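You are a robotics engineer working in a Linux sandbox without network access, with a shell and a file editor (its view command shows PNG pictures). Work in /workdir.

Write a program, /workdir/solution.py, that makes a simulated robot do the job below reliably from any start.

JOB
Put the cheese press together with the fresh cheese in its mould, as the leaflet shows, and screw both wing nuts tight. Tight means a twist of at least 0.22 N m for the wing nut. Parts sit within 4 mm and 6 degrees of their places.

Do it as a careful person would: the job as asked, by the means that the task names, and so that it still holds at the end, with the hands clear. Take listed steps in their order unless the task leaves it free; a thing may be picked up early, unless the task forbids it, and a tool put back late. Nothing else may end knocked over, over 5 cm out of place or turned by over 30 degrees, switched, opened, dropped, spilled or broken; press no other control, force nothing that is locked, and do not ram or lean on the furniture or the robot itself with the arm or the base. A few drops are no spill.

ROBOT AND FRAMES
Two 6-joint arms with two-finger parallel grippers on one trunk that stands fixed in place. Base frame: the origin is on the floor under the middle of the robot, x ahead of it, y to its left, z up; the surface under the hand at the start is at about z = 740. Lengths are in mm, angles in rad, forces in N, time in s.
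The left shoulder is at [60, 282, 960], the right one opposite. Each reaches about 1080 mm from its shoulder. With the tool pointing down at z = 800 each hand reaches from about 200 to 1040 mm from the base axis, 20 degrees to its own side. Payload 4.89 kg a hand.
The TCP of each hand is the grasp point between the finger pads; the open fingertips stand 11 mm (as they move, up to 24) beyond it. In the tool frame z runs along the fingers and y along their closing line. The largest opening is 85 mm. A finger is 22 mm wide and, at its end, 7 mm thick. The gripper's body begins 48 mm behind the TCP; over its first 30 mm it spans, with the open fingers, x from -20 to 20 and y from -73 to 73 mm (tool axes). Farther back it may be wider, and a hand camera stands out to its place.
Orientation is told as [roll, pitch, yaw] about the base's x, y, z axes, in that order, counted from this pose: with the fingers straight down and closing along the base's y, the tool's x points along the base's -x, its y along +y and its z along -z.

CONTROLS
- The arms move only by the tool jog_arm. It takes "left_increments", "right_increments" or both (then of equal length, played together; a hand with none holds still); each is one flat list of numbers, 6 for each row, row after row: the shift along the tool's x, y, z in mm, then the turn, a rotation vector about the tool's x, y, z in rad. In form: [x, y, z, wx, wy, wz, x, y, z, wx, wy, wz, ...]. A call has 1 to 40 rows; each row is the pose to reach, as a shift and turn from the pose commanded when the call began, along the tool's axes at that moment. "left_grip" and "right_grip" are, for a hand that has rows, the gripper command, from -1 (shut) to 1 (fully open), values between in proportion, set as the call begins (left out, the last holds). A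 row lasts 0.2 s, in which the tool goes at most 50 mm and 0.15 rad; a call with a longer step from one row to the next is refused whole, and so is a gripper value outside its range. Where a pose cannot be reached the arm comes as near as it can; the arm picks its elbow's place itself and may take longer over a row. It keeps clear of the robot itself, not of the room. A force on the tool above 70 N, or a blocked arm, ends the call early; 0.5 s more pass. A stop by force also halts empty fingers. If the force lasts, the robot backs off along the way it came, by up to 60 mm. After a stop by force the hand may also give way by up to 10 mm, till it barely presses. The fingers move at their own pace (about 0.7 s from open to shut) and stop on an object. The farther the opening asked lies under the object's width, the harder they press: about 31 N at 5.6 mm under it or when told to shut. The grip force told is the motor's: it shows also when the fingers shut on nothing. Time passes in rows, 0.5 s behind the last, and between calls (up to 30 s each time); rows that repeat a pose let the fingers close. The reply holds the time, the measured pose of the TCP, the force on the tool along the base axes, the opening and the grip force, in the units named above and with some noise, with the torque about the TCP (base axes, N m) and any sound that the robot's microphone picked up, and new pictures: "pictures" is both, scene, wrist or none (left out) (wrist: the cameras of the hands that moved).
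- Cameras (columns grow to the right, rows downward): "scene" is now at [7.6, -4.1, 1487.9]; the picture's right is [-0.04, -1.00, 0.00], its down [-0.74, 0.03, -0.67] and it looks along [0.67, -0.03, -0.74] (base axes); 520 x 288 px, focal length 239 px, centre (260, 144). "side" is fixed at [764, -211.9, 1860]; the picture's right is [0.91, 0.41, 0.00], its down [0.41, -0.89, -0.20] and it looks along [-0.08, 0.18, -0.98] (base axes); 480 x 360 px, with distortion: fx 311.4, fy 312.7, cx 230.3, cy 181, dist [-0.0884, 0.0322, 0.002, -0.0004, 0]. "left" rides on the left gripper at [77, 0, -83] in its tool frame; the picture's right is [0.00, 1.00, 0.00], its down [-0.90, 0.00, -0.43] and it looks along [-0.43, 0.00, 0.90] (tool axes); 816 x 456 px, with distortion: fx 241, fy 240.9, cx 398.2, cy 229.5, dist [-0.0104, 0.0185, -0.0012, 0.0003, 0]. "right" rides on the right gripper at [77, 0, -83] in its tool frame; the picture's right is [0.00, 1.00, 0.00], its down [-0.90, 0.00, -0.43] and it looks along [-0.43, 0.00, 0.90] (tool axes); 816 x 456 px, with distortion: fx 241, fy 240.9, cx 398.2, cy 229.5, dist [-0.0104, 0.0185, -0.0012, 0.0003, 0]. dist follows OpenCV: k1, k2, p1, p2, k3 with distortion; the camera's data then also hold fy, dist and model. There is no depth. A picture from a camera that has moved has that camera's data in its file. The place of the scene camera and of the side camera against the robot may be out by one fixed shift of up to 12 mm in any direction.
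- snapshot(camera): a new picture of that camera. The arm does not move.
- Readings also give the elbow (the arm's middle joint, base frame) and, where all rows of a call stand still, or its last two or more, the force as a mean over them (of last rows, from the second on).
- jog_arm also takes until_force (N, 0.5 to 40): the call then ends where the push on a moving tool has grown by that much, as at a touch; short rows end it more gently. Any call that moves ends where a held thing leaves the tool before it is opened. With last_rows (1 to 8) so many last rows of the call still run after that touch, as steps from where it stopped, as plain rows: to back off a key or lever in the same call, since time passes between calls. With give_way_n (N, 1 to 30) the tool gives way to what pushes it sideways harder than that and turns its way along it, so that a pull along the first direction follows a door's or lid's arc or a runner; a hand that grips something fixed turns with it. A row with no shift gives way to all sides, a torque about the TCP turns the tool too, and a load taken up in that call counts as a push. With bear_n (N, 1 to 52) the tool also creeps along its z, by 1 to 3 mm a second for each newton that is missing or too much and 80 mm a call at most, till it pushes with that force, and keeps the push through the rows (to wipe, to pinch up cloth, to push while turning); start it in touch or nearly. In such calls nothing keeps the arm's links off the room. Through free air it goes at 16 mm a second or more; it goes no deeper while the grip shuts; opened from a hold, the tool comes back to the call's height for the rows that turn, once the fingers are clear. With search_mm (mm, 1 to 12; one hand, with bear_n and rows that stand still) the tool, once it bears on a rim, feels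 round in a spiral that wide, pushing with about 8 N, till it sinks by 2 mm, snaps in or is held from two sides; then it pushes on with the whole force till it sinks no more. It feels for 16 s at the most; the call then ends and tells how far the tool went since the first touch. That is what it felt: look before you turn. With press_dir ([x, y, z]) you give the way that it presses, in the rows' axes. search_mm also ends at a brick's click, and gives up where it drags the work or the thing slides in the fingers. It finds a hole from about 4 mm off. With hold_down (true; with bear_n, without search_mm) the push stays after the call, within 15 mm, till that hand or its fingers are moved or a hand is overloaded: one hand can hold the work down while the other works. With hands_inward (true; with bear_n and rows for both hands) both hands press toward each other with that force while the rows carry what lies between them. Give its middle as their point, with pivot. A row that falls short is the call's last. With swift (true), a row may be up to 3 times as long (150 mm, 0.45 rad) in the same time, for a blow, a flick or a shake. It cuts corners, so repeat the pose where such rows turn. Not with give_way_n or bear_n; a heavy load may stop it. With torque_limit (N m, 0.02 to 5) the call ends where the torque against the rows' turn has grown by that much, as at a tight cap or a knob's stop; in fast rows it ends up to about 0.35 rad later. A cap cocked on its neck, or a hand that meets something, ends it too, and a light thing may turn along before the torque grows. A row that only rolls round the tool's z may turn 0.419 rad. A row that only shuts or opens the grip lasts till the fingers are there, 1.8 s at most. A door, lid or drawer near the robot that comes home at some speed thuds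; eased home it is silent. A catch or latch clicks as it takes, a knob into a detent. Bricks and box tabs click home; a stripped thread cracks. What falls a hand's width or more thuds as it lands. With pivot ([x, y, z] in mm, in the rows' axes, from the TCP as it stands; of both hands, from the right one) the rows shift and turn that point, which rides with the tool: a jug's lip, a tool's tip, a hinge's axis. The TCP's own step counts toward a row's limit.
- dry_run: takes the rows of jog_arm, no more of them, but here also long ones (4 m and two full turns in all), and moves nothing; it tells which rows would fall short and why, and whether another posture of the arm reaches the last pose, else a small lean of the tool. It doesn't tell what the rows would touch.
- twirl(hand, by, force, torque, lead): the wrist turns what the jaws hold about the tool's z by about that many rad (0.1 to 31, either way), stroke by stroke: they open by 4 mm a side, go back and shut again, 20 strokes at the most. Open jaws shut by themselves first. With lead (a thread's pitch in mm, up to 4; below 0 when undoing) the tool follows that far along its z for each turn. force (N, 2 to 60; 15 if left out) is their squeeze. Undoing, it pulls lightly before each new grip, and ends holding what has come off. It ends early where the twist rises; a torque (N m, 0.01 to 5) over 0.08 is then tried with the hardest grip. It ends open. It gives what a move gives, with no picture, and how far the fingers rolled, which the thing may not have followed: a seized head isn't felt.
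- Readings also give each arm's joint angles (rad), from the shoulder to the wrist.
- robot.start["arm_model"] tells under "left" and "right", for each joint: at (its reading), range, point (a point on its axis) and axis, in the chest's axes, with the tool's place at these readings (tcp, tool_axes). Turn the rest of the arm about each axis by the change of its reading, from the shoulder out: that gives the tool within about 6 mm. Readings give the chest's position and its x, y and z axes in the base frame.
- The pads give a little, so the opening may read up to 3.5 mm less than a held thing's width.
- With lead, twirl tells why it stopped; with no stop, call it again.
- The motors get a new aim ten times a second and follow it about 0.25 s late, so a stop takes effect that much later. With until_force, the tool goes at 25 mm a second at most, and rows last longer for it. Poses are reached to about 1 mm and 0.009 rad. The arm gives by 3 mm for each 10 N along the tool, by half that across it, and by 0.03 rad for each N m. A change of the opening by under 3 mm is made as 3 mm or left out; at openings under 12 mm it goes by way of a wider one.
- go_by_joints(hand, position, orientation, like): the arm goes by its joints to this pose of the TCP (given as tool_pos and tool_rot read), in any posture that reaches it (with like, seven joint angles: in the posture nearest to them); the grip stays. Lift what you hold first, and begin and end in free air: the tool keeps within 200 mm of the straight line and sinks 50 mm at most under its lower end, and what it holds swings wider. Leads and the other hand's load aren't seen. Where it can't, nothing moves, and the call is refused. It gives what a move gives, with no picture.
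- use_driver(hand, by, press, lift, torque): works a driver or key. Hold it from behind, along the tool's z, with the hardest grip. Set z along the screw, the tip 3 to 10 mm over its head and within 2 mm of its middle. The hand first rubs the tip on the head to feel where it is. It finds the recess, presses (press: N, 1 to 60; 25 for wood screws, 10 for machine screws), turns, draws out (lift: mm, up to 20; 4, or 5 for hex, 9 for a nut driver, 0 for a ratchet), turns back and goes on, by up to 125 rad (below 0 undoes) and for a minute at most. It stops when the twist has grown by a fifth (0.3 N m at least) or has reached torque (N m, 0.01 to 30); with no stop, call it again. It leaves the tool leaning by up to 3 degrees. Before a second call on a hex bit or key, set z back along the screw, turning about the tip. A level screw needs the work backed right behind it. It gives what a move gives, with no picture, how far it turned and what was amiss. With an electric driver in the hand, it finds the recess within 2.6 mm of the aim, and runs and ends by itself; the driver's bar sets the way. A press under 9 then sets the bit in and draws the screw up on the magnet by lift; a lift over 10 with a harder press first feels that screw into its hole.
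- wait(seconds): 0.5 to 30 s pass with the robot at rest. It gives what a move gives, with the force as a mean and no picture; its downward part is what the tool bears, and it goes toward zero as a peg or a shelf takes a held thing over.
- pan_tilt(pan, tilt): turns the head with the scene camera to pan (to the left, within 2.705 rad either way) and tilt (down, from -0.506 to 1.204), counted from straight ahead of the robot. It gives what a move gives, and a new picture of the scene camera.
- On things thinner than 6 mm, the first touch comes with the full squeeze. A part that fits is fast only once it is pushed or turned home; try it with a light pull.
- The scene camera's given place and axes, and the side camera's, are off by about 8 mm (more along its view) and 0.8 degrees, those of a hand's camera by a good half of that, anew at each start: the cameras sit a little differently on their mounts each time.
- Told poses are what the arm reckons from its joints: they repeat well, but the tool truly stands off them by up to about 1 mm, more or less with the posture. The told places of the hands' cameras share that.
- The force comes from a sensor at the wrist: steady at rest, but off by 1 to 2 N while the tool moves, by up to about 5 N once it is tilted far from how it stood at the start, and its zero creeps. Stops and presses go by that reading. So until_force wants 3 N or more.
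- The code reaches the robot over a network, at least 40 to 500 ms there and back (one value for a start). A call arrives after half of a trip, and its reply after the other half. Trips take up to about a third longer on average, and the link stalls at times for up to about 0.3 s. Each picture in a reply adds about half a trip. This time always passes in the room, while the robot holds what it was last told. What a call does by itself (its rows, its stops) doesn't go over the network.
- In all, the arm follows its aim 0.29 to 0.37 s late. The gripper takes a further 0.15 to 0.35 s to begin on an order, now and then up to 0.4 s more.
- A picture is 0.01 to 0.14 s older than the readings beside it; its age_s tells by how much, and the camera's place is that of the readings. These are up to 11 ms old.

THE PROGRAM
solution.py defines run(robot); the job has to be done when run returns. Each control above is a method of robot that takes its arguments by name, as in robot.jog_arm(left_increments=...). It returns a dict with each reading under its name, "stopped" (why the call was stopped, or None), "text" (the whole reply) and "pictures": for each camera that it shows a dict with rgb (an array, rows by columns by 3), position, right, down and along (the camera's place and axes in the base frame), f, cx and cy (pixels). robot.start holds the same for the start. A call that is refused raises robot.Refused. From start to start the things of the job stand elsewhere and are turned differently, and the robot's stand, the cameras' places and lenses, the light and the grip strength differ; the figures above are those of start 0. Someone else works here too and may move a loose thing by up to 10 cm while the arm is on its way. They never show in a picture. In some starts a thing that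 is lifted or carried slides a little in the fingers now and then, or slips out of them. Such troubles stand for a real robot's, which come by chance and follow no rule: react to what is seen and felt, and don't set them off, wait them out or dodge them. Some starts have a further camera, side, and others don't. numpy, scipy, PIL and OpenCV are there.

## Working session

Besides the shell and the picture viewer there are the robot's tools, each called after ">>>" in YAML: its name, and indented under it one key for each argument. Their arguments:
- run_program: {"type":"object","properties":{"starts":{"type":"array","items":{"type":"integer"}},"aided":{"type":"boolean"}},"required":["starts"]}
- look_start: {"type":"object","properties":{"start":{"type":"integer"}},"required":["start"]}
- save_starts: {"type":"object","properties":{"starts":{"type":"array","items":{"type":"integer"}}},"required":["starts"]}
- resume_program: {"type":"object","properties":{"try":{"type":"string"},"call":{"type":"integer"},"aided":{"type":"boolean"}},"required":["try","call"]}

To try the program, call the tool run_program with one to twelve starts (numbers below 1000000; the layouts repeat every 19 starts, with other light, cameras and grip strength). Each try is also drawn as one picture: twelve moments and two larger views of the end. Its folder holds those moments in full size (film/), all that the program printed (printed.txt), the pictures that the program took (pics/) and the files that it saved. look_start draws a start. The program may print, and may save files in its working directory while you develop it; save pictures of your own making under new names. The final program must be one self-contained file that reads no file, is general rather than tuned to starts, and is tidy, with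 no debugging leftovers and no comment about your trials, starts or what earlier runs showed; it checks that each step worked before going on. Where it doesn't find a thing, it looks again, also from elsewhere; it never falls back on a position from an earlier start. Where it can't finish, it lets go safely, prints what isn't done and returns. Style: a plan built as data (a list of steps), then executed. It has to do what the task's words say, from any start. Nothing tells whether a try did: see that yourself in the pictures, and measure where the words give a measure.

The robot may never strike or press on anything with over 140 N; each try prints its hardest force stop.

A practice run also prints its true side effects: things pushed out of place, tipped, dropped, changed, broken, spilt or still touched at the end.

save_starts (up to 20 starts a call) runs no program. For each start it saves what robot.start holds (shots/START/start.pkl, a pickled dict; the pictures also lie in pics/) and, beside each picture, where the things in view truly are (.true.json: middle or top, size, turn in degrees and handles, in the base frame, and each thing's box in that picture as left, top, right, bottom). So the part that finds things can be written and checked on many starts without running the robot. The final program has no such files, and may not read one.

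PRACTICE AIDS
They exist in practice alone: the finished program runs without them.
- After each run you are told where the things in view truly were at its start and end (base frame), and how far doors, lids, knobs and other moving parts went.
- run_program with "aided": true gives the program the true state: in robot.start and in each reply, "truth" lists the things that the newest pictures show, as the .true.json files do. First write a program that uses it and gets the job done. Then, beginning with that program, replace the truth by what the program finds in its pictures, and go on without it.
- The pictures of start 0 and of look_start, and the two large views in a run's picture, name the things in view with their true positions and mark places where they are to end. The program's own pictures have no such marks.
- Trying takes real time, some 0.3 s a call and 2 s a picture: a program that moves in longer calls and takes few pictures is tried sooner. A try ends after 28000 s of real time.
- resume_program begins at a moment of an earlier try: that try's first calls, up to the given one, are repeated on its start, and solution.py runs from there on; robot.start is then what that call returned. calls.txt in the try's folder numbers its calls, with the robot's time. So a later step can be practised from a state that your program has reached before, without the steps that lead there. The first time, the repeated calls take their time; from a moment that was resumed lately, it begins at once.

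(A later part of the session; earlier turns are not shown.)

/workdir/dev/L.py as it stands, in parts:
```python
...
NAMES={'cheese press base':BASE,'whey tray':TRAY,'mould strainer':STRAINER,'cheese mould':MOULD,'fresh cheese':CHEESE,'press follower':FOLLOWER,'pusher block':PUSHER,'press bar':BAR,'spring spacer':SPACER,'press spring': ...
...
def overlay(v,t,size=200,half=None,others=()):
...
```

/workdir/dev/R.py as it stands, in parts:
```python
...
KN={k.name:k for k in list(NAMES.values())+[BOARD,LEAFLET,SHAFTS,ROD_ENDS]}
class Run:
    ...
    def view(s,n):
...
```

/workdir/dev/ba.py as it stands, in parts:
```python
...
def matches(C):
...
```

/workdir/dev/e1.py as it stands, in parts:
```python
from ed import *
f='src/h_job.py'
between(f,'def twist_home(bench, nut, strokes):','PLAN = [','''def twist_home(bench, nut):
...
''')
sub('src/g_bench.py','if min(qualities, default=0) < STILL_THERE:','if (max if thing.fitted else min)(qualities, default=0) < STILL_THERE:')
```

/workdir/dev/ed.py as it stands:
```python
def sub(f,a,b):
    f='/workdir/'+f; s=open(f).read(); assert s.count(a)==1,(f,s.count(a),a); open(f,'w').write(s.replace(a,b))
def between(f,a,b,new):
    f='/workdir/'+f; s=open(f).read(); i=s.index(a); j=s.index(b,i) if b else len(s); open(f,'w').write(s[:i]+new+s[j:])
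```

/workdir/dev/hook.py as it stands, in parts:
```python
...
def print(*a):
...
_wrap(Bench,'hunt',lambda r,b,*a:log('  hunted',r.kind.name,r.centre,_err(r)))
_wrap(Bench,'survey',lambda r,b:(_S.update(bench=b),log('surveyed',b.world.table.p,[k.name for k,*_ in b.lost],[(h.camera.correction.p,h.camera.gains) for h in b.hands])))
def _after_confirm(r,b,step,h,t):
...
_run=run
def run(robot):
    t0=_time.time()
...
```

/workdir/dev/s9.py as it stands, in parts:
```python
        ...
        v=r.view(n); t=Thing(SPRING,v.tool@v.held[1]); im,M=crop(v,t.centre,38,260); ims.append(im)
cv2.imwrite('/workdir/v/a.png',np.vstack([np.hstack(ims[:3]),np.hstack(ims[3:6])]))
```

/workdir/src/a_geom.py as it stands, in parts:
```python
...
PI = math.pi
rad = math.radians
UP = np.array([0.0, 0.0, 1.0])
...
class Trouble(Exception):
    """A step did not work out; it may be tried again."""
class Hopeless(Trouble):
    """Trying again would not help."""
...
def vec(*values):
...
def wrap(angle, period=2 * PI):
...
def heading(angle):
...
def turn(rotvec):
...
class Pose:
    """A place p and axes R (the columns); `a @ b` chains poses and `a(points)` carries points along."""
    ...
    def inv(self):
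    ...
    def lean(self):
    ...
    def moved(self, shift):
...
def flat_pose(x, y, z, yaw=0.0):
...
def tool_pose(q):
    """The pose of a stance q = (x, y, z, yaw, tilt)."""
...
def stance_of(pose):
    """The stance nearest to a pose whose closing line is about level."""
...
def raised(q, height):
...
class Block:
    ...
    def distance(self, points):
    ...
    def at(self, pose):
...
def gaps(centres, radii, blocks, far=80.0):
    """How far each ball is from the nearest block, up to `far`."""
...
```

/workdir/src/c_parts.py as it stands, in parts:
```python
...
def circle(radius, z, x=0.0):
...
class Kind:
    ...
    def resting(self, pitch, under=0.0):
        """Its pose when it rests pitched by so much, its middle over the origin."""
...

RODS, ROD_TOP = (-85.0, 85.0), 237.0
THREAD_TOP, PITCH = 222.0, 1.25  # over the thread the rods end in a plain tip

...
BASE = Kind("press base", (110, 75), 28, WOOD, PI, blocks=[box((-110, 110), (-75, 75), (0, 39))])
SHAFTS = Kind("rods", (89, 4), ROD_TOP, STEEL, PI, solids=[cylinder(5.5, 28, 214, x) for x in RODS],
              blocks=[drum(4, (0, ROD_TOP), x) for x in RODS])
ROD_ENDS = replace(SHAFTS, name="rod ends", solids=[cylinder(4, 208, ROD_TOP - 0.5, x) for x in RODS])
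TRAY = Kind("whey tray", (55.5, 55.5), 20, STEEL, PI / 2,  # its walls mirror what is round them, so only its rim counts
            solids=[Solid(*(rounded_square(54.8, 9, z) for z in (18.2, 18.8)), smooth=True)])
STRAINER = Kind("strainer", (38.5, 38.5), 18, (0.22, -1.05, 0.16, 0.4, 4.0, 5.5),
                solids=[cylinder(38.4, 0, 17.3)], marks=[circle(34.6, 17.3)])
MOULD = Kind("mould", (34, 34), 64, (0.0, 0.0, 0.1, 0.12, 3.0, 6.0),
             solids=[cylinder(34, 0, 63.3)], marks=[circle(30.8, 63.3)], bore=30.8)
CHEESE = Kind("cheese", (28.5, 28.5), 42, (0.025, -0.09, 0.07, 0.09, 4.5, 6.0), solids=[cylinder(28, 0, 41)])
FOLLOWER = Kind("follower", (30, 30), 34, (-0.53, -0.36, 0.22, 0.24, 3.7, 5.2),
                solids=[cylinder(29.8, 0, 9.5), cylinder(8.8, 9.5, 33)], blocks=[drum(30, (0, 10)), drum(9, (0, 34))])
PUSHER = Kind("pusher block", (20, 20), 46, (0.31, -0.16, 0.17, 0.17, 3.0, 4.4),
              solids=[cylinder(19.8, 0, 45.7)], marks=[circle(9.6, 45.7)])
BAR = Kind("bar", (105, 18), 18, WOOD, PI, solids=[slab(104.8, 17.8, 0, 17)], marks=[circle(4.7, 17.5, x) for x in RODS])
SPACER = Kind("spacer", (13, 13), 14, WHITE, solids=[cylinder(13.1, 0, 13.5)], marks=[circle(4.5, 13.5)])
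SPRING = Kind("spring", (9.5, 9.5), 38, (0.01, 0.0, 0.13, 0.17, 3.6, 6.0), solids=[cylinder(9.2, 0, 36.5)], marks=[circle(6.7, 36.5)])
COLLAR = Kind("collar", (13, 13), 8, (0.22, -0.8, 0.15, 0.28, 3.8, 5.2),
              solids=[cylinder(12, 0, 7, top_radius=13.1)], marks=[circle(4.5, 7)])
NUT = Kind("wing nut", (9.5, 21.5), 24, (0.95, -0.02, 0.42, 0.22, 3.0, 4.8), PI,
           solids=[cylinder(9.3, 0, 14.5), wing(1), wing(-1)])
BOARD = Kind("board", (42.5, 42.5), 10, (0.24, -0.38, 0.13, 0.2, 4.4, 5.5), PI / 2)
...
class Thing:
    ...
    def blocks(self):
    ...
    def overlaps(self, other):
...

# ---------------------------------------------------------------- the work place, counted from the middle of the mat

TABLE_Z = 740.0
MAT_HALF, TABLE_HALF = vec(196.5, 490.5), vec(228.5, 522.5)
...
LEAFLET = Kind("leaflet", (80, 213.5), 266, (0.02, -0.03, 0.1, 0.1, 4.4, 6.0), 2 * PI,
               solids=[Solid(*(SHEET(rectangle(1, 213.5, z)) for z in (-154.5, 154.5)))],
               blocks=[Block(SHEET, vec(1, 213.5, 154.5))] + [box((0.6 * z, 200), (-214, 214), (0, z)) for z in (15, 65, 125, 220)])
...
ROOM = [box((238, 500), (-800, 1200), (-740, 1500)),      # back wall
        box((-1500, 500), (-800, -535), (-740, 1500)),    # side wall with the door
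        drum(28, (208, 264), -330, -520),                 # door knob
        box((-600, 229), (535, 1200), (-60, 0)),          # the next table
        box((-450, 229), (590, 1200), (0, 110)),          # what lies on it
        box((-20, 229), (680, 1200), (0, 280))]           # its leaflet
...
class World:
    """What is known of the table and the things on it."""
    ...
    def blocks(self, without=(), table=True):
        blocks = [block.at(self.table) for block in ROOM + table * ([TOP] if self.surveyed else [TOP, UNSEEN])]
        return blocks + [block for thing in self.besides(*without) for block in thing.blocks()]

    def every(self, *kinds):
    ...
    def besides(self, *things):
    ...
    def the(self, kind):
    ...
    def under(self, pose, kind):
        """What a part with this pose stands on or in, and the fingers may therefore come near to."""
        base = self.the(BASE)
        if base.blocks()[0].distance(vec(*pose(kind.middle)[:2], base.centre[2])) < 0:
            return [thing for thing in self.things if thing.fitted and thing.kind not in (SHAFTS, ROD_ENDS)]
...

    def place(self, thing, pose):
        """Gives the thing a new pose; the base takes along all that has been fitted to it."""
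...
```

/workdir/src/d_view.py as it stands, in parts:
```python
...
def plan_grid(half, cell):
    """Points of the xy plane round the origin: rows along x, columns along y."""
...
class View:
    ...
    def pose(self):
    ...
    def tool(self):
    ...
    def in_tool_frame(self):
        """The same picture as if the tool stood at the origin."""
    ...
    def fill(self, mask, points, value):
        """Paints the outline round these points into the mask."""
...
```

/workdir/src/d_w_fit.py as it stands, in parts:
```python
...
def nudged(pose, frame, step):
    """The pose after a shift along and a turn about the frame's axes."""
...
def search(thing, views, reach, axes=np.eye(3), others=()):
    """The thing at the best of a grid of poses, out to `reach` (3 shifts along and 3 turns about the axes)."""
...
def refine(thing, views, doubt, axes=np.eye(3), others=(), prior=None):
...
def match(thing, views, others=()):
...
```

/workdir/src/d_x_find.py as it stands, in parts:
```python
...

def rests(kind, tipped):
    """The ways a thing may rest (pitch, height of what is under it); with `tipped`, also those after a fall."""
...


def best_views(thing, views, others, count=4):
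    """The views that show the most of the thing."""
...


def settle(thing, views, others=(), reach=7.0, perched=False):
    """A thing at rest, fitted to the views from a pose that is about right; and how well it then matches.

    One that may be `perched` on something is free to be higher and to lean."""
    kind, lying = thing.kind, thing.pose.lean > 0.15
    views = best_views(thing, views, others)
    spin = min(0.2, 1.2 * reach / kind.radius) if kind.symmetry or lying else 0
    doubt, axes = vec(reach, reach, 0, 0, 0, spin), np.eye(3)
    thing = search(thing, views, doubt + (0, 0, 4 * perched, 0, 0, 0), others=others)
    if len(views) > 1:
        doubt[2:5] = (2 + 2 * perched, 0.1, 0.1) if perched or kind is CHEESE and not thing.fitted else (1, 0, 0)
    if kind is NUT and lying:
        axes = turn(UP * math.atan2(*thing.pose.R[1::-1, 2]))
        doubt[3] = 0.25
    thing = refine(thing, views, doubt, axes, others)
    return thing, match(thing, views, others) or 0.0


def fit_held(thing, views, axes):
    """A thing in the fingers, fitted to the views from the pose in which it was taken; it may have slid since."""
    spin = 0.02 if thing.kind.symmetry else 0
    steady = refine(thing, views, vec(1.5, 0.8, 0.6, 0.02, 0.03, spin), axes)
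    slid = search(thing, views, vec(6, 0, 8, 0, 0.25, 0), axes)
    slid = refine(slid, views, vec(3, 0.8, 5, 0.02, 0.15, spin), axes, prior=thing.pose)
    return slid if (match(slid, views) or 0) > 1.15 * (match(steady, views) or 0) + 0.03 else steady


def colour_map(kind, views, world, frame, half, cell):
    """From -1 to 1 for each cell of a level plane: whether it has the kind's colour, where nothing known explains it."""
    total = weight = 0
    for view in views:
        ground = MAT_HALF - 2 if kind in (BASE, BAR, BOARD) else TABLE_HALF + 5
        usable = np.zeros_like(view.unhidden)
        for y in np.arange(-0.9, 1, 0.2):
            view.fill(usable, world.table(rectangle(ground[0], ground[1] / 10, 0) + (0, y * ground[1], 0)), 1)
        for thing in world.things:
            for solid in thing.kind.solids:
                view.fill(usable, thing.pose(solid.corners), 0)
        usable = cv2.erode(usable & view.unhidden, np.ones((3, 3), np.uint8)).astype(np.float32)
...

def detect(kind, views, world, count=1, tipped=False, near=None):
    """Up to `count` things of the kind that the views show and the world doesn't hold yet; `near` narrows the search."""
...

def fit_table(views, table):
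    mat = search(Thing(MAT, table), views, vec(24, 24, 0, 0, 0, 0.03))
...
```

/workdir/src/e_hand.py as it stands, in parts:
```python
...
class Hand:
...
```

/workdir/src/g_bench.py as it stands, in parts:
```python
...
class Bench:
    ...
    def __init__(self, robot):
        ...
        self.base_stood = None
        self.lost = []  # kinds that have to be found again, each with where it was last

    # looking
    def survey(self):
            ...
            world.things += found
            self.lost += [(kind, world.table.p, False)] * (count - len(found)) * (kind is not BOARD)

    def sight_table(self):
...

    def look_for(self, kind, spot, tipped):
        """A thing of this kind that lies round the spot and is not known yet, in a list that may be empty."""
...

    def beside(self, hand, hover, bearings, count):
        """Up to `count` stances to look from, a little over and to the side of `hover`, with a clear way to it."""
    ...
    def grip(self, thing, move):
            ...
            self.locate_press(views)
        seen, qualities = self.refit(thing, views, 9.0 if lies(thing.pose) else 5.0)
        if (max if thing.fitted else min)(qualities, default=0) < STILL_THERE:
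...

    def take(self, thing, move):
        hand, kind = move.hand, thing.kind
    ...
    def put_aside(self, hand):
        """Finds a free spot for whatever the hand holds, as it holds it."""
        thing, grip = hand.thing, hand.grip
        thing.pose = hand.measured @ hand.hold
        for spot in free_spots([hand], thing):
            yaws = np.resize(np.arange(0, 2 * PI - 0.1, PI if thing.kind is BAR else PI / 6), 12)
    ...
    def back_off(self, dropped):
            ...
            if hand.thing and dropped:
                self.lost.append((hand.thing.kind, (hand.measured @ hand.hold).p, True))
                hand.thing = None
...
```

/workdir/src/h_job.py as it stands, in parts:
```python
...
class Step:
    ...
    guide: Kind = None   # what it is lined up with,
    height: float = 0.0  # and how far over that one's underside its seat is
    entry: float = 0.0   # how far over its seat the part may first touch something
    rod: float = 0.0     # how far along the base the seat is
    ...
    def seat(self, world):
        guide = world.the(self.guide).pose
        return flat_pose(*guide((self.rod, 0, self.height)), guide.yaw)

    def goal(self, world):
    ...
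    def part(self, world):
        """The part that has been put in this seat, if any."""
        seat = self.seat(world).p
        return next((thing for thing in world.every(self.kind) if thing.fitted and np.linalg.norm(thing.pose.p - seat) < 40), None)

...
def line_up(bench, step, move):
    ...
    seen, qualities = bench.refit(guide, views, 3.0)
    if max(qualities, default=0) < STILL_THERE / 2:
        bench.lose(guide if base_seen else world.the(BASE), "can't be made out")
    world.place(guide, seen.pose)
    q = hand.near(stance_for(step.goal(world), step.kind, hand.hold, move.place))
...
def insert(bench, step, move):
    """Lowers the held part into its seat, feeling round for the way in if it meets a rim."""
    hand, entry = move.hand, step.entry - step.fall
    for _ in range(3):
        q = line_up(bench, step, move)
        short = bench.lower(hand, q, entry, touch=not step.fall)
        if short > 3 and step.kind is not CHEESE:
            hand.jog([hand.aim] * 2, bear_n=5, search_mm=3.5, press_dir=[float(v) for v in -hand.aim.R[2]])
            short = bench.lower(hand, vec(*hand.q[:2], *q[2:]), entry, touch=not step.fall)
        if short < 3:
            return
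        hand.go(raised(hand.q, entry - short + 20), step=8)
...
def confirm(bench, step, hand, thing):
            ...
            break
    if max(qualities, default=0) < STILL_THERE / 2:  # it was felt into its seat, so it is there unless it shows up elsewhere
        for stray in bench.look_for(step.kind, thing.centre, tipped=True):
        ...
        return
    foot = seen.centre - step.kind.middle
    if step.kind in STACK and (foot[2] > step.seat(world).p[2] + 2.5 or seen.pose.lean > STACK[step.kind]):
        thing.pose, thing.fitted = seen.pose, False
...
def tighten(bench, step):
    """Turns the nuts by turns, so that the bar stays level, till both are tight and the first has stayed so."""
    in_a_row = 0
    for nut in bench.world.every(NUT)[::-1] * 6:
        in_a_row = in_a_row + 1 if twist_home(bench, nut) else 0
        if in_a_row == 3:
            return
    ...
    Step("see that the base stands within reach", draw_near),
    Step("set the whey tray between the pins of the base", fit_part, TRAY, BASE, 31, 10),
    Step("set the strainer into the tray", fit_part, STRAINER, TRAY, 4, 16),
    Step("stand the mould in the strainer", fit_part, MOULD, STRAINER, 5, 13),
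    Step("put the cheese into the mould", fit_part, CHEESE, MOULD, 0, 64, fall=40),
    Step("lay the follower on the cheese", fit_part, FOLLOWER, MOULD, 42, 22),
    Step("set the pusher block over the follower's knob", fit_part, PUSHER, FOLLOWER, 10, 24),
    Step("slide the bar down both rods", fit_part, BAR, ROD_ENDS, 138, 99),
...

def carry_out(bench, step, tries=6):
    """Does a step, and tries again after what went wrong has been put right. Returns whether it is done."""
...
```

```bash
cd /workdir/dev && cat > s12.py <<'EOF'
"""held fits against the truth: true shift from the gripped pose, and the fit's error"""
from R import *
import L,collections
runs=[Run(n.split('/')[-2]) for n in sorted(glob.glob('/workdir/runs/'+(sys.argv[1] if len(sys.argv)>1 else '02[2-4]')+'*/looks.pkl'))]
D=collections.defaultdict(list); t0=time.time()
for r in runs:
    gl=[]; ns=list(r.looks)
    for i,n in enumerate(ns):
        l=r.looks[n]
        if not l['held']: gl=[]; continue
        k=KN[l['held'][0]]; T=[t for t in l['truth'] if NAMES.get(t['name']) is k]
        if not T: continue
        v=r.view(n); v.load=None
        if i and n-ns[i-1]>2: gl=[]
        gl=gl[-2:]+[v.in_tool_frame()]
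        nxt=r.looks.get(ns[i+1]) if i+1<len(ns) else None
        if nxt and nxt['held'] and ns[i+1]-n<=2: continue
        g=Thing(k,v.tool@v.held[1]); lev=turn(UP*stance_of(v.tool)[3])
        x=min(T,key=lambda x:np.linalg.norm(g.centre-x['centre'])); true=(x['centre']-g.centre)@lev
        if np.linalg.norm(true)>40: continue
        h=fit_held(Thing(k,v.held[1]),gl,v.tool.R.T@lev); t=Thing(k,v.tool@h.pose); e=(t.centre-x['centre'])@lev; te=math.degrees(t.pose.lean)-x['tilt']
        D[k.name].append((np.hypot(*e[:2]),abs(e[2]),abs(te)))
        if np.linalg.norm(true)>4 or np.linalg.norm(e)>3.8 or abs(te)>5: print(r.d[-11:],n,f'{k.name:13}',len(gl),'true',true.round(0),'tilt',round(math.degrees(g.pose.lean)),x['tilt'],'tool',round(stance_of(v.tool)[4],1),'| err',e.round(0),round(te))
for k,v in D.items():
    v=np.array(v); print(f'{k:13} n {len(v):3} exy med {np.median(v[:,0]):.1f} max {v[:,0].max():.1f} ez med {np.median(v[:,1]):.1f} max {v[:,1].max():.1f} tilt max {v[:,2].max():.1f}')
print(time.time()-t0)
EOF
OMP_NUM_THREADS=1 python s12.py
```

```text
022_start39 368 collar        3 true [ 1. -2. -1.] tilt 0 0 tool 0.0 | err [-5.  1.  7.] 4
022_start39 394 collar        3 true [-0.  0. -1.] tilt 0 0 tool -0.0 | err [-4. -1.  6.] 3
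022_start39 500 wing nut      1 true [ -1.  -3. -11.] tilt 41 0 tool 0.0 | err [ 4.  2. 10.] 30
022_start39 521 wing nut      3 true [-2. -0. -7.] tilt 0 0 tool -0.0 | err [-2. -1.  5.] 3
022_start41 46 whey tray     2 true [ 0. -1. -4.] tilt 0 2 tool -0.0 | err [-0.  1.  1.] -1
022_start41 479 wing nut      1 true [-2.  0. 27.] tilt 1 4 tool -0.0 | err [  3.   0. -27.] -3
022_start41 526 wing nut      1 true [1. 0. 5.] tilt 0 10 tool -0.0 | err [ 2.  1. -1.] -3
022_start43 366 spring        3 true [ 1. -2. -1.] tilt 0 0 tool 0.6 | err [2. 1. 5.] 9
022_start43 416 collar        3 true [ 1. -0. -3.] tilt 0 0 tool -0.0 | err [-2. -0.  4.] 1
022_start43 484 wing nut      1 true [ 4. -0. -4.] tilt 91 0 tool 0.0 | err [-4. -0.  4.] 92
022_start43 514 wing nut      1 true [-2. -1. -9.] tilt 90 9 tool -0.7 | err [ 2.  1. 10.] 81
022_start45 504 wing nut      2 true [ 3. -2.  2.] tilt 0 8 tool -0.0 | err [-3.  1. -3.] -7
023_start42 106 strainer      2 true [-1.  1. -4.] tilt 0 0 tool -0.0 | err [0. 0. 4.] 0
023_start42 116 strainer      2 true [-1.  1. -4.] tilt 0 0 tool -0.0 | err [ 1.  0. -2.] 1
023_start50 462 wing nut      1 true [-3. -1.  3.] tilt 69 0 tool 0.0 | err [ 4.  1. -3.] 70
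024_start57 321 spring        3 true [-2. -0.  1.] tilt 0 0 tool -0.0 | err [ 2.  2. -1.] 5
024_start58 346 collar        3 true [-0. -0.  0.] tilt 0 0 tool -0.0 | err [-4.  0.  5.] 4
024_start58 391 collar        3 true [-1. -1.  0.] tilt 0 0 tool 0.0 | err [-4.  1.  6.] 4
024_start58 413 wing nut      1 true [-1. -0. -1.] tilt 90 82 tool -0.0 | err [-0.  0.  1.] 7
024_start61 94 mould         3 true [  0.   0. -16.] tilt 0 1 tool -0.0 | err [-0. -0.  5.] 0
024_start61 106 mould         3 true [  1.   1. -15.] tilt 0 0 tool -0.0 | err [-1. -1.  4.] 1
024_start61 109 mould         1 true [  1.   0. -16.] tilt 1 1 tool -0.0 | err [-1.  0.  4.] -1
024_start63 253 follower      3 true [-1. -1.  1.] tilt 0 0 tool -0.0 | err [ 2.  1. -4.] 0
024_start63 498 collar        3 true [ 2.  1. -0.] tilt 0 0 tool 0.0 | err [-5. -1.  6.] 4
024_start63 640 wing nut      1 true [-4.  5.  0.] tilt 91 91 tool -0.7 | err [ 4. -5. -0.] -1
024_start63 675 wing nut      3 true [3. 0. 3.] tilt 0 0 tool 0.0 | err [-1. -0. -1.] 1
whey tray     n  14 exy med 1.1 max 2.7 ez med 1.4 max 3.6 tilt max 1.3
strainer      n  16 exy med 1.0 max 2.3 ez med 1.5 max 3.7 tilt max 1.7
mould         n  18 exy med 1.0 max 2.3 ez med 0.8 max 4.9 tilt max 0.6
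cheese        n  13 exy med 1.0 max 3.4 ez med 1.4 max 3.2 tilt max 2.1
follower      n  13 exy med 1.5 max 2.4 ez med 1.7 max 3.6 tilt max 3.4
pusher block  n  12 exy med 1.0 max 1.9 ez med 0.6 max 2.1 tilt max 1.0
bar           n  13 exy med 0.9 max 3.1 ez med 0.9 max 1.8 tilt max 1.0
spacer        n  22 exy med 1.0 max 2.2 ez med 0.7 max 2.2 tilt max 2.8
spring        n  21 exy med 1.1 max 2.6 ez med 0.8 max 5.5 tilt max 9.0
collar        n  20 exy med 1.3 max 5.6 ez med 1.1 max 7.0 tilt max 4.1
wing nut      n  62 exy med 1.2 max 6.4 ez med 0.6 max 26.7 tilt max 91.6
78.85118532180786
```

```bash
cd /workdir && dev/lg 023_start50 450 494 175; dev/lg 022_start43 474 514 175 | grep -v ">"
```

```text
[962|450] 16. screw a wing nut down a rod
[979|456]   refit wing nut shift [ 0.6 -0.6  0.3] q [0.51, 0.45] err [ 1.1 -0.7 -0.2] tilt 90.1/90 dyaw -0.3
[985|459]   gripped wing nut right w 43.0 f 32.1 at [ 427.3 -405.6  765.3   -0.5   -0.4] place [ 498.9 -395.6  765.2   -1.6   -0.3] merit -12
[990|462]   held wing nut shift [0. 0. 0.] turn [ 0.3 -0.  -0.3] q 0.54 err [-0.1 -1.3 -0.2] tilt 89.9/90 dyaw 3.8 w 43.0
[996|464]   lower short 0.5 F [ 0.6 -0.1  0.7] off [-0.4 -0.7  0.5] stop
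[1006|471]   refit wing nut shift [ 1.5 -1.1  0.1] q [0.46, 0.25] err [-0.8 -1.2 -1.1] tilt 89.6/90 dyaw -40.9
[1006|471]   trouble: the wing nut is no longer where it was seen
[1022|480]   hunted wing nut [ 500.5 -404.7  748.9] err [-0.5  0.3 -1.1] tilt 89.8/90 dyaw -0.4
[1037|486]   refit wing nut shift [ 0.1 -1.4  0.4] q [0.7, 0.66] err [-0.3 -1.2 -0.7] tilt 89.9/90 dyaw 0.6
[1043|489]   gripped wing nut right w 43.0 f 30.5 at [ 500.7 -393.2  765.4   -1.6   -0.7] place [ 550.3 -353.   764.3    0.8    0.9] merit -17
[1051|492]   held wing nut shift [ 2.5  0.3 -1.4] turn [ 0.1 -0.5 -0.4] q 0.45 err [-1.   0.3  1.7] tilt 0.6/1 dyaw 1.8 w 43.0
[1056|494]   lower short 2.1 F [-1.1 -0.9  2. ] off [0.2 0.4 2.1] stop
[927|478]   refit wing nut shift [1.2 0.4 1.2] q [0.85, 0.79] err [-0.3 -0.7  1. ] tilt 90.0/90 dyaw -0.4
[932|481]   gripped wing nut right w 43.2 f 25.3 at [ 607.5 -397.   764.1   -0.3   -0. ] place [ 574.2 -396.1  762.5    3.1    0. ] merit -6
[940|484]   held wing nut shift [-0.3 -0.6  0. ] turn [-0.1 -0.5  0.3] q 0.56 err [-0.9 -0.6  0.2] tilt 89.7/90 dyaw 25.5 w 43.2
[945|486]   lower short 1.8 F [1.2 0.  0.8] off [-0.2  0.2  1.8] stop
[958|494]   refit wing nut shift [ 2.4 -4.8  0.3] q [0.35, 0.22] err [ 1.6 -1.1  0.1] tilt 89.7/90 dyaw 5.5
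[958|494]   trouble: the wing nut is no longer where it was seen
[977|503]   hunted wing nut [ 579.3 -399.6  749.4] err [ 0.3 -0.6 -0.6] tilt 91.0/90 dyaw -6.0
[987|508]   refit wing nut shift [ 1.4 -0.5  0.6] q [0.68, 0.6] err [ 1.6 -1.1  0. ] tilt 91.1/90 dyaw -4.8
[992|511]   gripped wing nut right w 43.2 f 24.3 at [ 567.4 -399.6  765.8   -0.    -0.7] place [ 589.5 -384.8  764.1    0.8    0.9] merit -19
[999|514]   held wing nut shift [ 1.9 -0.5 -0.5] turn [ 0.6  6.4 -0.4] q 0.72 err [ 1.3 -0.9  2.1] tilt 6.5/9 dyaw -0.7 w 43.2
```

```bash
cd /workdir/dev && cat > s13.py <<'EOF'
from R import *
ims=[]
for name,n in (('024_start57',430),('024_start58',422),('024_start59',473)):
    r=Run(name); ns=list(r.looks); i=ns.index(n); V=[r.view(ns[i-1]),r.view(n)]
    nuts=[t for t in V[1].things if t.kind is NUT and not t.fitted]; t=min(nuts,key=lambda t:np.linalg.norm(t.centre-V[1].tool.p)); oth=[x for x in V[1].things if x is not t and x.kind is not ROD_ENDS]
    s,q=settle(t,V,oth,9.); x=min((x for x in V[1].truth if x['name']=='wing nut'),key=lambda x:np.linalg.norm(x['centre']-t.centre))
    print(name,q,x,'axis yaw',math.degrees(math.atan2(*t.pose.R[1::-1,2])),math.degrees(math.atan2(*s.pose.R[1::-1,2])),'roll',math.degrees(t.pose.R[2,1]),math.degrees(s.pose.R[2,1]))
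    ims.append(np.vstack([overlay(v,s,260,36) for v in V]))
cv2.imwrite('/workdir/v/a.png',np.hstack(ims))
EOF
OMP_NUM_THREADS=1 python s13.py
```

```text
024_start57 0.3135755117379909 {'name': 'wing nut', 'centre': [582.0, -192.0, 750.0], 'size': [43.0, 19.0, 24.0], 'yaw': -89.0, 'tilt': 90, 'foot_top_z': [734.0, 765.0]} axis yaw -179.89539036231736 -175.42324843555744 roll -0.022721935541730062 3.8006500962840812
024_start58 0.20267019829094873 {'name': 'wing nut', 'centre': [558.0, -478.0, 750.0], 'size': [43.0, 19.0, 24.0], 'yaw': -90.0, 'tilt': 90, 'foot_top_z': [734.0, 765.0]} axis yaw 179.92207540518768 179.95309038537425 roll -0.2511759794025468 -3.264483892276261
024_start59 0.30384660156478743 {'name': 'wing nut', 'centre': [589.0, -401.0, 750.0], 'size': [43.0, 19.0, 24.0], 'yaw': -89.0, 'tilt': 90, 'foot_top_z': [734.0, 765.0]} axis yaw 179.64974775977163 -179.79246830781202 roll 0.6821195330759583 4.312220893015337
```

View /workdir/v/a.png

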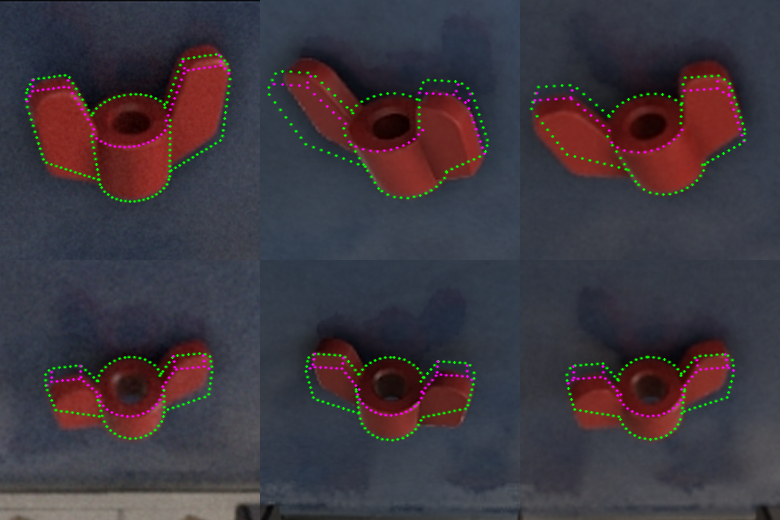

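```bash
cd /workdir/dev && python - <<'EOF'
from ed import *
f='src/d_x_find.py'
between(f,'def settle(thing','def colour_map','''def settle(thing, views, others=(), reach=7.0, perched=False):
    """A thing at rest, fitted to the views from a pose that is about right; and how well it then matches.

    One that may be `perched` on something is free to be higher and to lean."""
    kind, lying = thing.kind, thing.pose.lean > 0.15
    views = best_views(thing, views, others)
    spin = min(0.2, 1.2 * reach / kind.radius) if kind.symmetry or lying else 0
    window, doubt = vec(reach, reach, 4 * perched, 0, 0, spin), vec(reach, reach, 0, 0, 0, spin)
    if len(views) > 1:
        doubt[2:5] = (2 + 2 * perched, 0.1, 0.1) if perched or kind is CHEESE and not thing.fitted else (1, 0, 0)
    guesses, axes = [thing], np.eye(3)
    if kind is NUT and lying:  # it may have rolled onto either wing
        axes, doubt[3] = turn(UP * math.atan2(*thing.pose.R[1::-1, 2])), 0.2
        level = alike(kind, thing.pose)[0]
        guesses = [replace(thing, pose=level @ flat_pose(0, 0, 0, roll)) for roll in (0, 0.35, -0.35)]
    fits = [refine(search(guess, views, window, axes, others), views, doubt, axes, others) for guess in guesses]
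    return max(((fit, match(fit, views, others) or 0.0) for fit in fits), key=lambda pair: pair[1])


def fit_held(thing, views, axes):
    """A thing in the fingers, fitted to the views from the pose in which it was taken; it may have slid down since."""
    spin, swing = (0.02, 0.2) if thing.kind.symmetry else (0, 0.04)
    best = refine(thing, views, vec(1.2, 0.8, 0.6, 0.02, 0.03, spin), axes)
    to_beat = 1.15 * (match(best, views) or 0) + 0.03
    for depth in np.arange(3, min(thing.kind.height, 25), 7):
        lower = replace(thing, pose=thing.pose.moved(-depth * axes[:, 2]))
        slid = search(lower, views, vec(2, 0, 4, 0, swing, 0), axes)
        slid = refine(slid, views, vec(1.2, 0.8, 4, 0.02, swing, spin), axes, prior=lower.pose)
        quality = match(slid, views) or 0
        if quality > to_beat and (slid.centre - thing.centre) @ axes[:, 2] < 1:
            best, to_beat = slid, quality
    return best


''')
s=open('/workdir/dev/s12.py').read().replace("if not l['held']: gl=[]; continue","if not l['held'] or len(r.files)!=len(ns) and l['held'][0]=='wing nut': gl=[]; continue"); open('/workdir/dev/s12.py','w').write(s)
EOF
OMP_NUM_THREADS=1 python s13.py | cut -c1-40,170- & OMP_NUM_THREADS=1 python s12.py; wait
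```

```text
024_start57 0.6434895382296765 {'name':  axis yaw -179.89539036231736 -178.45541182013937 roll -0.022721935541730062 16.705405573634277
024_start58 0.5593590005050257 {'name':  axis yaw 179.92207540518768 177.4577870566895 roll -0.2511759794025468 -16.49607467271178
024_start59 0.6725092192308432 {'name':  axis yaw 179.64974775977163 -178.49760145356183 roll 0.6821195330759583 16.830302139267324
022_start41 46 whey tray     2 true [ 0. -1. -4.] tilt 0 2 tool -0.0 | err [-0.  1.  1.] -1
022_start41 479 wing nut      1 true [-2.  0. 27.] tilt 1 4 tool -0.0 | err [  3.   0. -27.] -3
022_start41 526 wing nut      1 true [1. 0. 5.] tilt 0 10 tool -0.0 | err [-1. -0. -5.] -10
022_start43 416 collar        3 true [ 1. -0. -3.] tilt 0 0 tool -0.0 | err [-2. -0.  3.] 1
022_start45 504 wing nut      2 true [ 3. -2.  2.] tilt 0 8 tool -0.0 | err [-3.  1. -2.] -7
023_start42 106 strainer      2 true [-1.  1. -4.] tilt 0 0 tool -0.0 | err [0. 0. 4.] 0
023_start42 116 strainer      2 true [-1.  1. -4.] tilt 0 0 tool -0.0 | err [ 1.  0. -2.] 1
024_start58 318 spring        3 true [0. 1. 0.] tilt 0 0 tool 0.6 | err [ -2.  -0. -14.] 2
024_start58 413 wing nut      1 true [-1. -0. -1.] tilt 90 82 tool -0.0 | err [0. 0. 1.] 7
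024_start59 493 wing nut      1 true [-0.  0. -0.] tilt 0 2 tool 0.9 | err [-1. -1. -4.] 4
024_start61 94 mould         3 true [  0.   0. -16.] tilt 0 1 tool -0.0 | err [ 0. -0.  1.] 0
024_start61 106 mould         3 true [  1.   1. -15.] tilt 0 0 tool -0.0 | err [-0. -1.  1.] 0
024_start61 109 mould         1 true [  1.   0. -16.] tilt 1 1 tool -0.0 | err [-1.  0.  1.] 0
024_start63 253 follower      3 true [-1. -1.  1.] tilt 0 0 tool -0.0 | err [ 2.  1. -4.] 0
024_start63 640 wing nut      1 true [-4.  5.  0.] tilt 91 91 tool -0.7 | err [ 4. -5. -0.] -1
024_start63 675 wing nut      3 true [3. 0. 3.] tilt 0 0 tool 0.0 | err [-3. -1. -3.] 0
whey tray     n  14 exy med 1.1 max 2.4 ez med 0.9 max 3.7 tilt max 1.4
strainer      n  16 exy med 1.0 max 2.3 ez med 1.5 max 3.7 tilt max 1.7
mould         n  18 exy med 0.9 max 2.3 ez med 0.7 max 2.0 tilt max 0.6
cheese        n  13 exy med 1.0 max 3.4 ez med 1.4 max 3.2 tilt max 2.1
follower      n  13 exy med 1.4 max 2.4 ez med 1.6 max 3.5 tilt max 3.4
pusher block  n  12 exy med 1.0 max 1.9 ez med 0.6 max 2.1 tilt max 1.1
bar           n  13 exy med 0.9 max 3.1 ez med 0.9 max 1.8 tilt max 3.2
spacer        n  22 exy med 1.0 max 2.2 ez med 0.7 max 2.2 tilt max 2.8
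spring        n  21 exy med 1.1 max 3.0 ez med 0.9 max 14.4 tilt max 4.4
collar        n  20 exy med 1.1 max 2.3 ez med 0.9 max 3.5 tilt max 3.1
wing nut      n  50 exy med 1.2 max 6.5 ez med 0.5 max 26.7 tilt max 9.7
61.65790367126465
```

```bash
cd /workdir/dev && python - <<'EOF'
from ed import *
f='src/d_x_find.py'
sub(f,'''        quality = match(slid, views) or 0
        if quality > to_beat''','''        quality = (match(slid, views) or 0) - 0.008 * depth
        if quality > to_beat''')
between(f,'def rests(kind, tipped):','def best_views','''def rests(kind, fallen):
    """The ways a thing may rest (pitch, height of what is under it); with `fallen`, also those after a fall."""
    ways = [(0, 0)]
    if kind is NUT or fallen and kind in (MOULD, CHEESE, PUSHER, SPACER, SPRING, COLLAR):
        ways += [(PI / 2, 0)]
    if fallen and kind not in (BASE, BAR):
        ways += [(pitch, DECK) for pitch, _ in ways]
    if kind is CHEESE:
        ways += [(0, BOARD.height), (rad(18), 0)]
    return ways


''')
sub(f,'def fit_held(thing','''def settle_askew(thing, views, others):
    """Like `settle`, for a thing that may lie on top of another one or lean on it."""
    corners = np.vstack([solid.corners for solid in thing.kind.solids] + [circle(min(thing.kind.half), 0)])
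    ground = thing.pose(corners)[:, 2].min()
    poses = [thing.pose.moved(UP * under) for under in (9, 17)]
    for lean, bearing in itertools.product((0.12, 0.28, 0.48), np.arange(8) * PI / 4):
        pose = nudged(thing.pose, Pose(thing.centre), np.r_[0, 0, 0, heading(bearing) * lean])
        poses.append(pose.moved(UP * (ground - pose(corners)[:, 2].min())))
    views = best_views(thing, views, others)
    fits = [settle(replace(thing, pose=pose), views, others, 11.0, perched=True) for pose in poses]
    return settle(max(fits, key=lambda pair: pair[1])[0], views, others, 3.0, perched=True)


def fit_held(thing''')
sub(f,'''    if kind is NUT and lying:  # it may have rolled onto either wing
        axes, doubt[3] = turn(UP * math.atan2(*thing.pose.R[1::-1, 2])), 0.2''','''    if kind is NUT and lies(thing.pose):  # it may have rolled onto either wing
        axes, doubt[3] = turn(UP * math.atan2(*thing.pose.R[1::-1, 2])), 0.2''')
sub(f,'''    kind, lying = thing.kind, thing.pose.lean > 0.15
    views = best_views(thing, views, others)
    spin = min(0.2, 1.2 * reach / kind.radius) if kind.symmetry or lying else 0
''','''    kind, views = thing.kind, best_views(thing, views, others)
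    spin = min(0.2, 1.2 * reach / kind.radius) if kind.symmetry or thing.pose.lean > 0.15 else 0
''')
sub(f,'''def colour_map(kind, views, world, frame, half, cell):
    """From -1 to 1 for each cell of a level plane: whether it has the kind's colour, where nothing known explains it."""''','''def colour_map(kind, views, table, known, frame, half, cell):
    """From -1 to 1 for each cell of a level plane: whether it has the kind's colour, where nothing known explains it."""''')
sub(f,'view.fill(usable, world.table(rectangle','view.fill(usable, table(rectangle')
sub(f,'''        for thing in world.things:
            for solid in thing.kind.solids:
                view.fill''','''        for thing in known:
            for solid in thing.kind.solids:
                view.fill''')
between(f,'def detect(kind','def fit_table','''def colour_guesses(kind, views, world, rivals, count, near):
    """Things of the kind as they might lie where its colour shows, clear of the `rivals`; the likeliest first."""
    cell = 4.0 if kind.radius > 50 else 2.0
    frame, half = world.table, TABLE_HALF + 20
    if near is not None:
        frame, half = Pose(vec(*near[:2], frame.p[2]), frame.R), vec(150, 150) + kind.radius
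    spots = frame(plan_grid(half, cell) + UP * 15)
    taken = gaps(spots, 0.8 * min(kind.half), [block.at(world.table) for block in ROOM] + blocks_of(rivals), 1) < 0
    on_base = gaps(spots, 0, blocks_of(world.every(BASE)), 1) < 0
    guesses = []
    for pitch, under in rests(kind, near is not None):
        rest = kind.resting(pitch, under)
        known = world.besides(*world.every(BASE)) if under == DECK else world.things
        colours = colour_map(kind, views, world.table, known, frame.moved(rest(kind.middle)), half, cell)
        period = 2 * PI if pitch else kind.symmetry
        for yaw in np.arange(0, period or 1e-3, min(0.52, 9 / kind.radius) if kind is not CHEESE else 0.79):
            pose = flat_pose(0, 0, 0, yaw) @ rest
            score = cv2.filter2D(colours, -1, footprint(kind, pose, cell), borderType=cv2.BORDER_CONSTANT)
            score[taken | (on_base != (under == DECK))] = -1
            for _ in range(count + (2 if period else 7)):
                _, top, _, (j, i) = cv2.minMaxLoc(score)
                cv2.circle(score, (j, i), int(max(20, min(kind.half)) / cell), -1, -1)
                guesses.append((top, frame @ pose.moved(vec(i - score.shape[0] // 2, j - score.shape[1] // 2, 0) * cell)))
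    return [Thing(kind, pose) for top, pose in sorted(guesses, key=lambda guess: -guess[0]) if top > 0.1]


def detect(kind, views, world, count=1, near=None):
    """Up to `count` things of the kind that the views show and the world doesn't hold yet.

    With `near`, it looks round that spot alone, for a thing that may have fallen and may lie any way on anything."""
    rivals = world.besides(*world.every(CHEESE if kind is BOARD else BOARD))
    if near is not None:
        rivals = [thing for thing in rivals if thing.kind in (kind, LEAFLET) or thing.fitted and thing.kind is not BASE]
    tried = []
    for guess in colour_guesses(kind, views, world, rivals, count, near):
        alongside = sum(np.linalg.norm(guess.centre - thing.centre) < 25 for thing, _ in tried)
        if alongside < (12 if kind is CHEESE else 7) and len(tried) < 16 + 10 * count:
            tried.append(settle(guess, views, world.things, max(7.0, kind.height / 3.5)))
    if near is not None and kind is not BASE:
        for thing, quality in tried[:1] + sorted(tried[1:], key=lambda pair: -pair[1])[:1]:
            askew, better = settle_askew(thing, views, world.things)
            tried.append((askew, 0.88 * better - 0.04))
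    found = []
    for thing, quality in sorted(tried, key=lambda pair: -pair[1]):
        if quality > SURE and not any(thing.overlaps(other) for other in found + rivals):
            found.append(thing)
    return found[:count]


''')
f='src/c_parts.py'
sub(f,'''RODS, ROD_TOP = (-85.0, 85.0), 237.0
''','''DECK = 31.0  # the height of the base's top
RODS, ROD_TOP = (-85.0, 85.0), 237.0
''')
sub(f,'''# ---------------------------------------------------------------- the work place,''','''def blocks_of(things):
    return [block for thing in things for block in thing.blocks()]


# ---------------------------------------------------------------- the work place,''')
sub(f,'return blocks + [block for thing in self.besides(*without) for block in thing.blocks()]','return blocks + blocks_of(self.besides(*without))')
between(f,'''        base = self.the(BASE)
        if base.blocks()''','    def place(self','''        x, y, _ = self.the(BASE).pose.inv(pose(kind.middle))
        if min(math.hypot(x - seat, y) for seat in (0, *RODS)) < 15:
            return [thing for thing in self.things if thing.fitted and thing.kind not in (SHAFTS, ROD_ENDS)]
        below = pose(kind.middle) * (1, 1, 0)
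        return [thing for thing in self.every(BASE, BOARD) if thing.blocks()[0].distance(below + UP * thing.centre[2]) < 15]

''')

f='src/g_bench.py'
sub(f,'''        self.lost = []  # kinds that have to be found again, each with where it was last
''','''        self.lost = []  # things that were not where they should be, and have to be looked for
''')
sub(f,'''            self.lost += [(kind, world.table.p, False)] * (count - len(found)) * (kind is not BOARD)
''','''            self.lost += [Thing(kind, world.table)] * (count - len(found)) * (kind is not BOARD)
''')
between(f,'    def look_for(self','    def beside(self','''    def look_for(self, kind, spot):
        """A thing of this kind that lies round the spot and is not known yet, or None. It may have knocked others about."""
        world, spot = self.world, vec(*spot[:2], TABLE_Z)
        views = self.look_round(spot)
        known = World(world.table, [thing for thing in world.things if not (thing.fitted and kind is BASE)])
        for found in detect(kind, views, known, near=spot) if views else ():
            for thing in [thing for thing in world.things if thing.kind in GRIPS and not thing.fitted]:
                others = World(world.table, [*world.besides(thing), found])
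                if np.linalg.norm(thing.centre - found.centre) < 150 and match(thing, views, others.things) is not None:
                    seen, quality = settle(thing, views, others.things, 4.0)
                    anew = [seen] if quality > SURE else detect(thing.kind, views, others, near=thing.centre)
                    thing.pose = (anew or [thing])[0].pose
            return found
        return None

    def hunt(self, kind, near):
        """Looks for a thing round where it was last, and from there on over the whole table."""
        spots = [self.world.table((x, y, 0)) for x, y in ((-120, -400), (-120, -200), (-110, 0), (-110, 200), (-110, 400),
                                                          (110, 20), (110, 210), (110, 400))]
        for spot in [near, *sorted(spots, key=lambda spot: np.linalg.norm(spot - near))]:
            found = self.look_for(kind, spot)
            if found:
                return found
        raise Hopeless(f"the {kind.name} is nowhere to be seen")

    def find_lost(self):
        world = self.world
        while self.lost:
            thing = self.lost[0]
            if thing.kind is BASE:
                world.surveyed = False
                seen = self.hunt(BASE, thing.centre).pose
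                world.place(thing, flat_pose(*seen.p, thing.pose.yaw + wrap(seen.yaw - thing.pose.yaw, PI)))
                world.surveyed = True
            elif thing.fitted:  # it was felt into its seat, so it is there unless it shows up elsewhere
                stray = self.look_for(thing.kind, thing.centre)
                world.things = world.besides(thing) + [stray or thing]
            else:
                world.things.append(self.hunt(thing.kind, thing.centre))
            del self.lost[0]

    def lose(self, thing, why):
        """Gives up on the present try; the thing then has to be looked for."""
        if not thing.fitted:
            self.world.things = self.world.besides(thing)
        self.lost.append(thing)
        raise Trouble(f"the {thing.kind.name} {why}")

''')
between(f,'''        seen, qualities = self.refit(thing, views, 9.0''','    def take(self','''        seen, qualities = self.refit(thing, views, 9.0 if lies(thing.pose) else 5.0, perched=0.05 < thing.pose.lean < 1.45)
        if max(qualities, default=0) < STILL_THERE or qualities[-1] < STILL_THERE / 2 and not thing.fitted:
            self.lose(thing, "is no longer where it was seen")
        self.world.place(thing, seen.pose)
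        picks = [hand.near(stance_of(pose @ move.tool)) for pose in alike(kind, thing.pose)]
        pick = min(picks, key=lambda q: abs(q[3] - hand.q[3]))
        if np.abs((pick - hand.near(move.pick)) * (1, 1, 1, 40, 40)).max() > 12:
            raise Trouble(f"the {kind.name} lies otherwise than it seemed")
        hand.go(raised(pick, rise - 12), rest=1)
        if hand.move(pick, step=5, rest=1, until_force=6):
            self.lose(thing, "is not free to be gripped")
        if not hand.close(grip):
            self.lose(thing, f"was not between the fingers ({hand.width:.0f} mm)")
        if kind not in (BASE, NUT):  # the fingers have squared it up
            thing.pose = tool_pose(pick) @ move.tool.inv

''')
sub(f,'''        """Finds a free spot for whatever the hand holds, as it holds it."""
        thing, grip = hand.thing, hand.grip
        thing.pose = hand.measured @ hand.hold
''','''        """Sets down whatever the hand holds, as it holds it, near where it was taken."""
        thing, grip = hand.thing, hand.grip
''')
sub(f,'self.lost.append((hand.thing.kind, (hand.measured @ hand.hold).p, True))','self.lost.append(Thing(hand.thing.kind, hand.measured @ hand.hold))')

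f='src/h_job.py'
sub(f,"    height: float = 0.0  # and how far over that one's underside its seat is\n","    height: float = 0.0  # and how far over the table its seat is\n")
sub(f,'''        guide = world.the(self.guide).pose
        return flat_pose(*guide((self.rod, 0, self.height)), guide.yaw)
''','''        guide = world.the(self.guide).pose
        return flat_pose(*guide((self.rod, 0, 0))[:2], world.the(BASE).pose.p[2] + self.height, guide.yaw)
''')
sub(f,'''        seat = self.seat(world).p
        return next(''','''        seat = world.the(BASE).pose((self.rod, 0, self.height))
        return next(''')
sub(f,'''    hand, entry = move.hand, step.entry - step.fall
    for _ in range(3):''','''    hand, entry = move.hand, step.entry - step.fall
    leeway = np.clip(entry / 3, 4, 8)
    for _ in range(3):''')
sub(f,'if short > 3 and step.kind','if short > leeway and step.kind')
sub(f,'        if short < 3:\n','        if short < leeway:\n')
between(f,"    if max(qualities, default=0) < STILL_THERE / 2:  # it was felt","    foot = seen.centre",'''    if max(qualities, default=0) < STILL_THERE / 2:
        bench.lose(thing, "is not to be seen in its seat")
''')
sub(f,'step.seat(world).p[2] + 2.5 or','step.seat(world).p[2] + 3.5 or')
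sub(f,'TRAY, BASE, 31, 10','TRAY, BASE, DECK, 10'); sub(f,'STRAINER, TRAY, 4, 16','STRAINER, TRAY, 35, 16'); sub(f,'MOULD, STRAINER, 5, 13','MOULD, STRAINER, 40, 13')
sub(f,'CHEESE, MOULD, 0, 64','CHEESE, MOULD, 40, 64'); sub(f,'FOLLOWER, MOULD, 42, 22','FOLLOWER, MOULD, 82, 22'); sub(f,'PUSHER, FOLLOWER, 10, 24','PUSHER, FOLLOWER, 92, 24')
sub(f,'''till both are tight and the first has stayed so."""''','''till both are tight and have stayed so."""''')
sub(f,'if in_a_row == 3:','if in_a_row == 4:'); sub(f,'[::-1] * 6:','[::-1] * 8:')
between(f,'def carry_out(','def run(robot):','''def carry_out(bench, step, tries=8):
    """Does a step, and tries again after what went wrong has been put right. Returns whether it is done."""
    print(f"- {step.text}")
    before = PLAN[:PLAN.index(step)] if step in PLAN else []
    trouble = None
    for attempt in range(tries + 1):
        try:
            if trouble:
                bench.back_off(isinstance(trouble, Dropped))
            if isinstance(trouble, Hopeless) or attempt == tries:
                break
            bench.find_lost()
            undone = [earlier for earlier in before if earlier.kind and not earlier.part(bench.world)]
            for due in (*undone, step):
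                due.action(bench, due)
            return True
        except (Trouble, bench.robot.Refused) as new:
            print(f"  trouble: {new}")
            trouble = new
    return False


''')
sub('dev/hook.py','[k.name for k,*_ in b.lost]','[t.kind.name for t in b.lost]')
EOF
grep -n "tipped" ../src/*.py; cat d1.py | head -30
```

```text
from L import *
EXTRA=1
ORDER=[(BASE,1),(TRAY,1),(MOULD,1),(CHEESE,1),(BAR,1),(BOARD,1),(STRAINER,1),(FOLLOWER,1),(PUSHER,1),(NUT,2),(SPACER,2),(SPRING,2),(COLLAR,2)]
for n in map(int,sys.argv[1:]):
    st,cams,V=load(n); S=[v for v in V if v.tag=='survey']; t0=time.time()
    W=World(); W.table=fit_table(S,st['table']); lf,q=find_leaflet(S,W.table); W.things.append(lf)
    line=f'{n} table {W.table.p.round(1)} {math.degrees(W.table.yaw):.2f} leaf {W.table.inv(lf.pose.p)[:2].round()} {math.degrees(lf.pose.yaw):.1f} q{q:.2f} t{time.time()-t0:.0f}|'
    T={(t['name'],tuple(t['centre'])):t for v in S for t in v.truth}.values()
    for k,c in ORDER:
        f=detect(k,S,W,c); Q=[match(t,best_views(t,S,W.things),W.things) for t in f]; W.things+=f[:c]; W.things+=[Thing(x,f[0].pose) for x in(SHAFTS,ROD_ENDS) if k is BASE]; line+=f' {k.name[:4]}'
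        if len(f)<c: line+=' MISSING'
        for i,t in enumerate(f):
            e=min([np.linalg.norm(t.centre[:2+(k is CHEESE)]-x['centre'][:2+(k is CHEESE)]) for x in T if NAMES[x['name']] is k] or [0])
            line+=f' {Q[i]:.2f}'+('(x)' if i>=c else f'[{e:.0f}!]' if e>3 else '')
            if k is CHEESE and i==0: line+=f'^{math.degrees(t.pose.lean):.0f}'
    print(line,f'{time.time()-t0:.0f}s',flush=True)
    pickle.dump((W.table.p,W.table.R,[(t.kind.name,t.pose.p,t.pose.R) for t in W.things]),open(f'world{n}.pkl','wb'))
```

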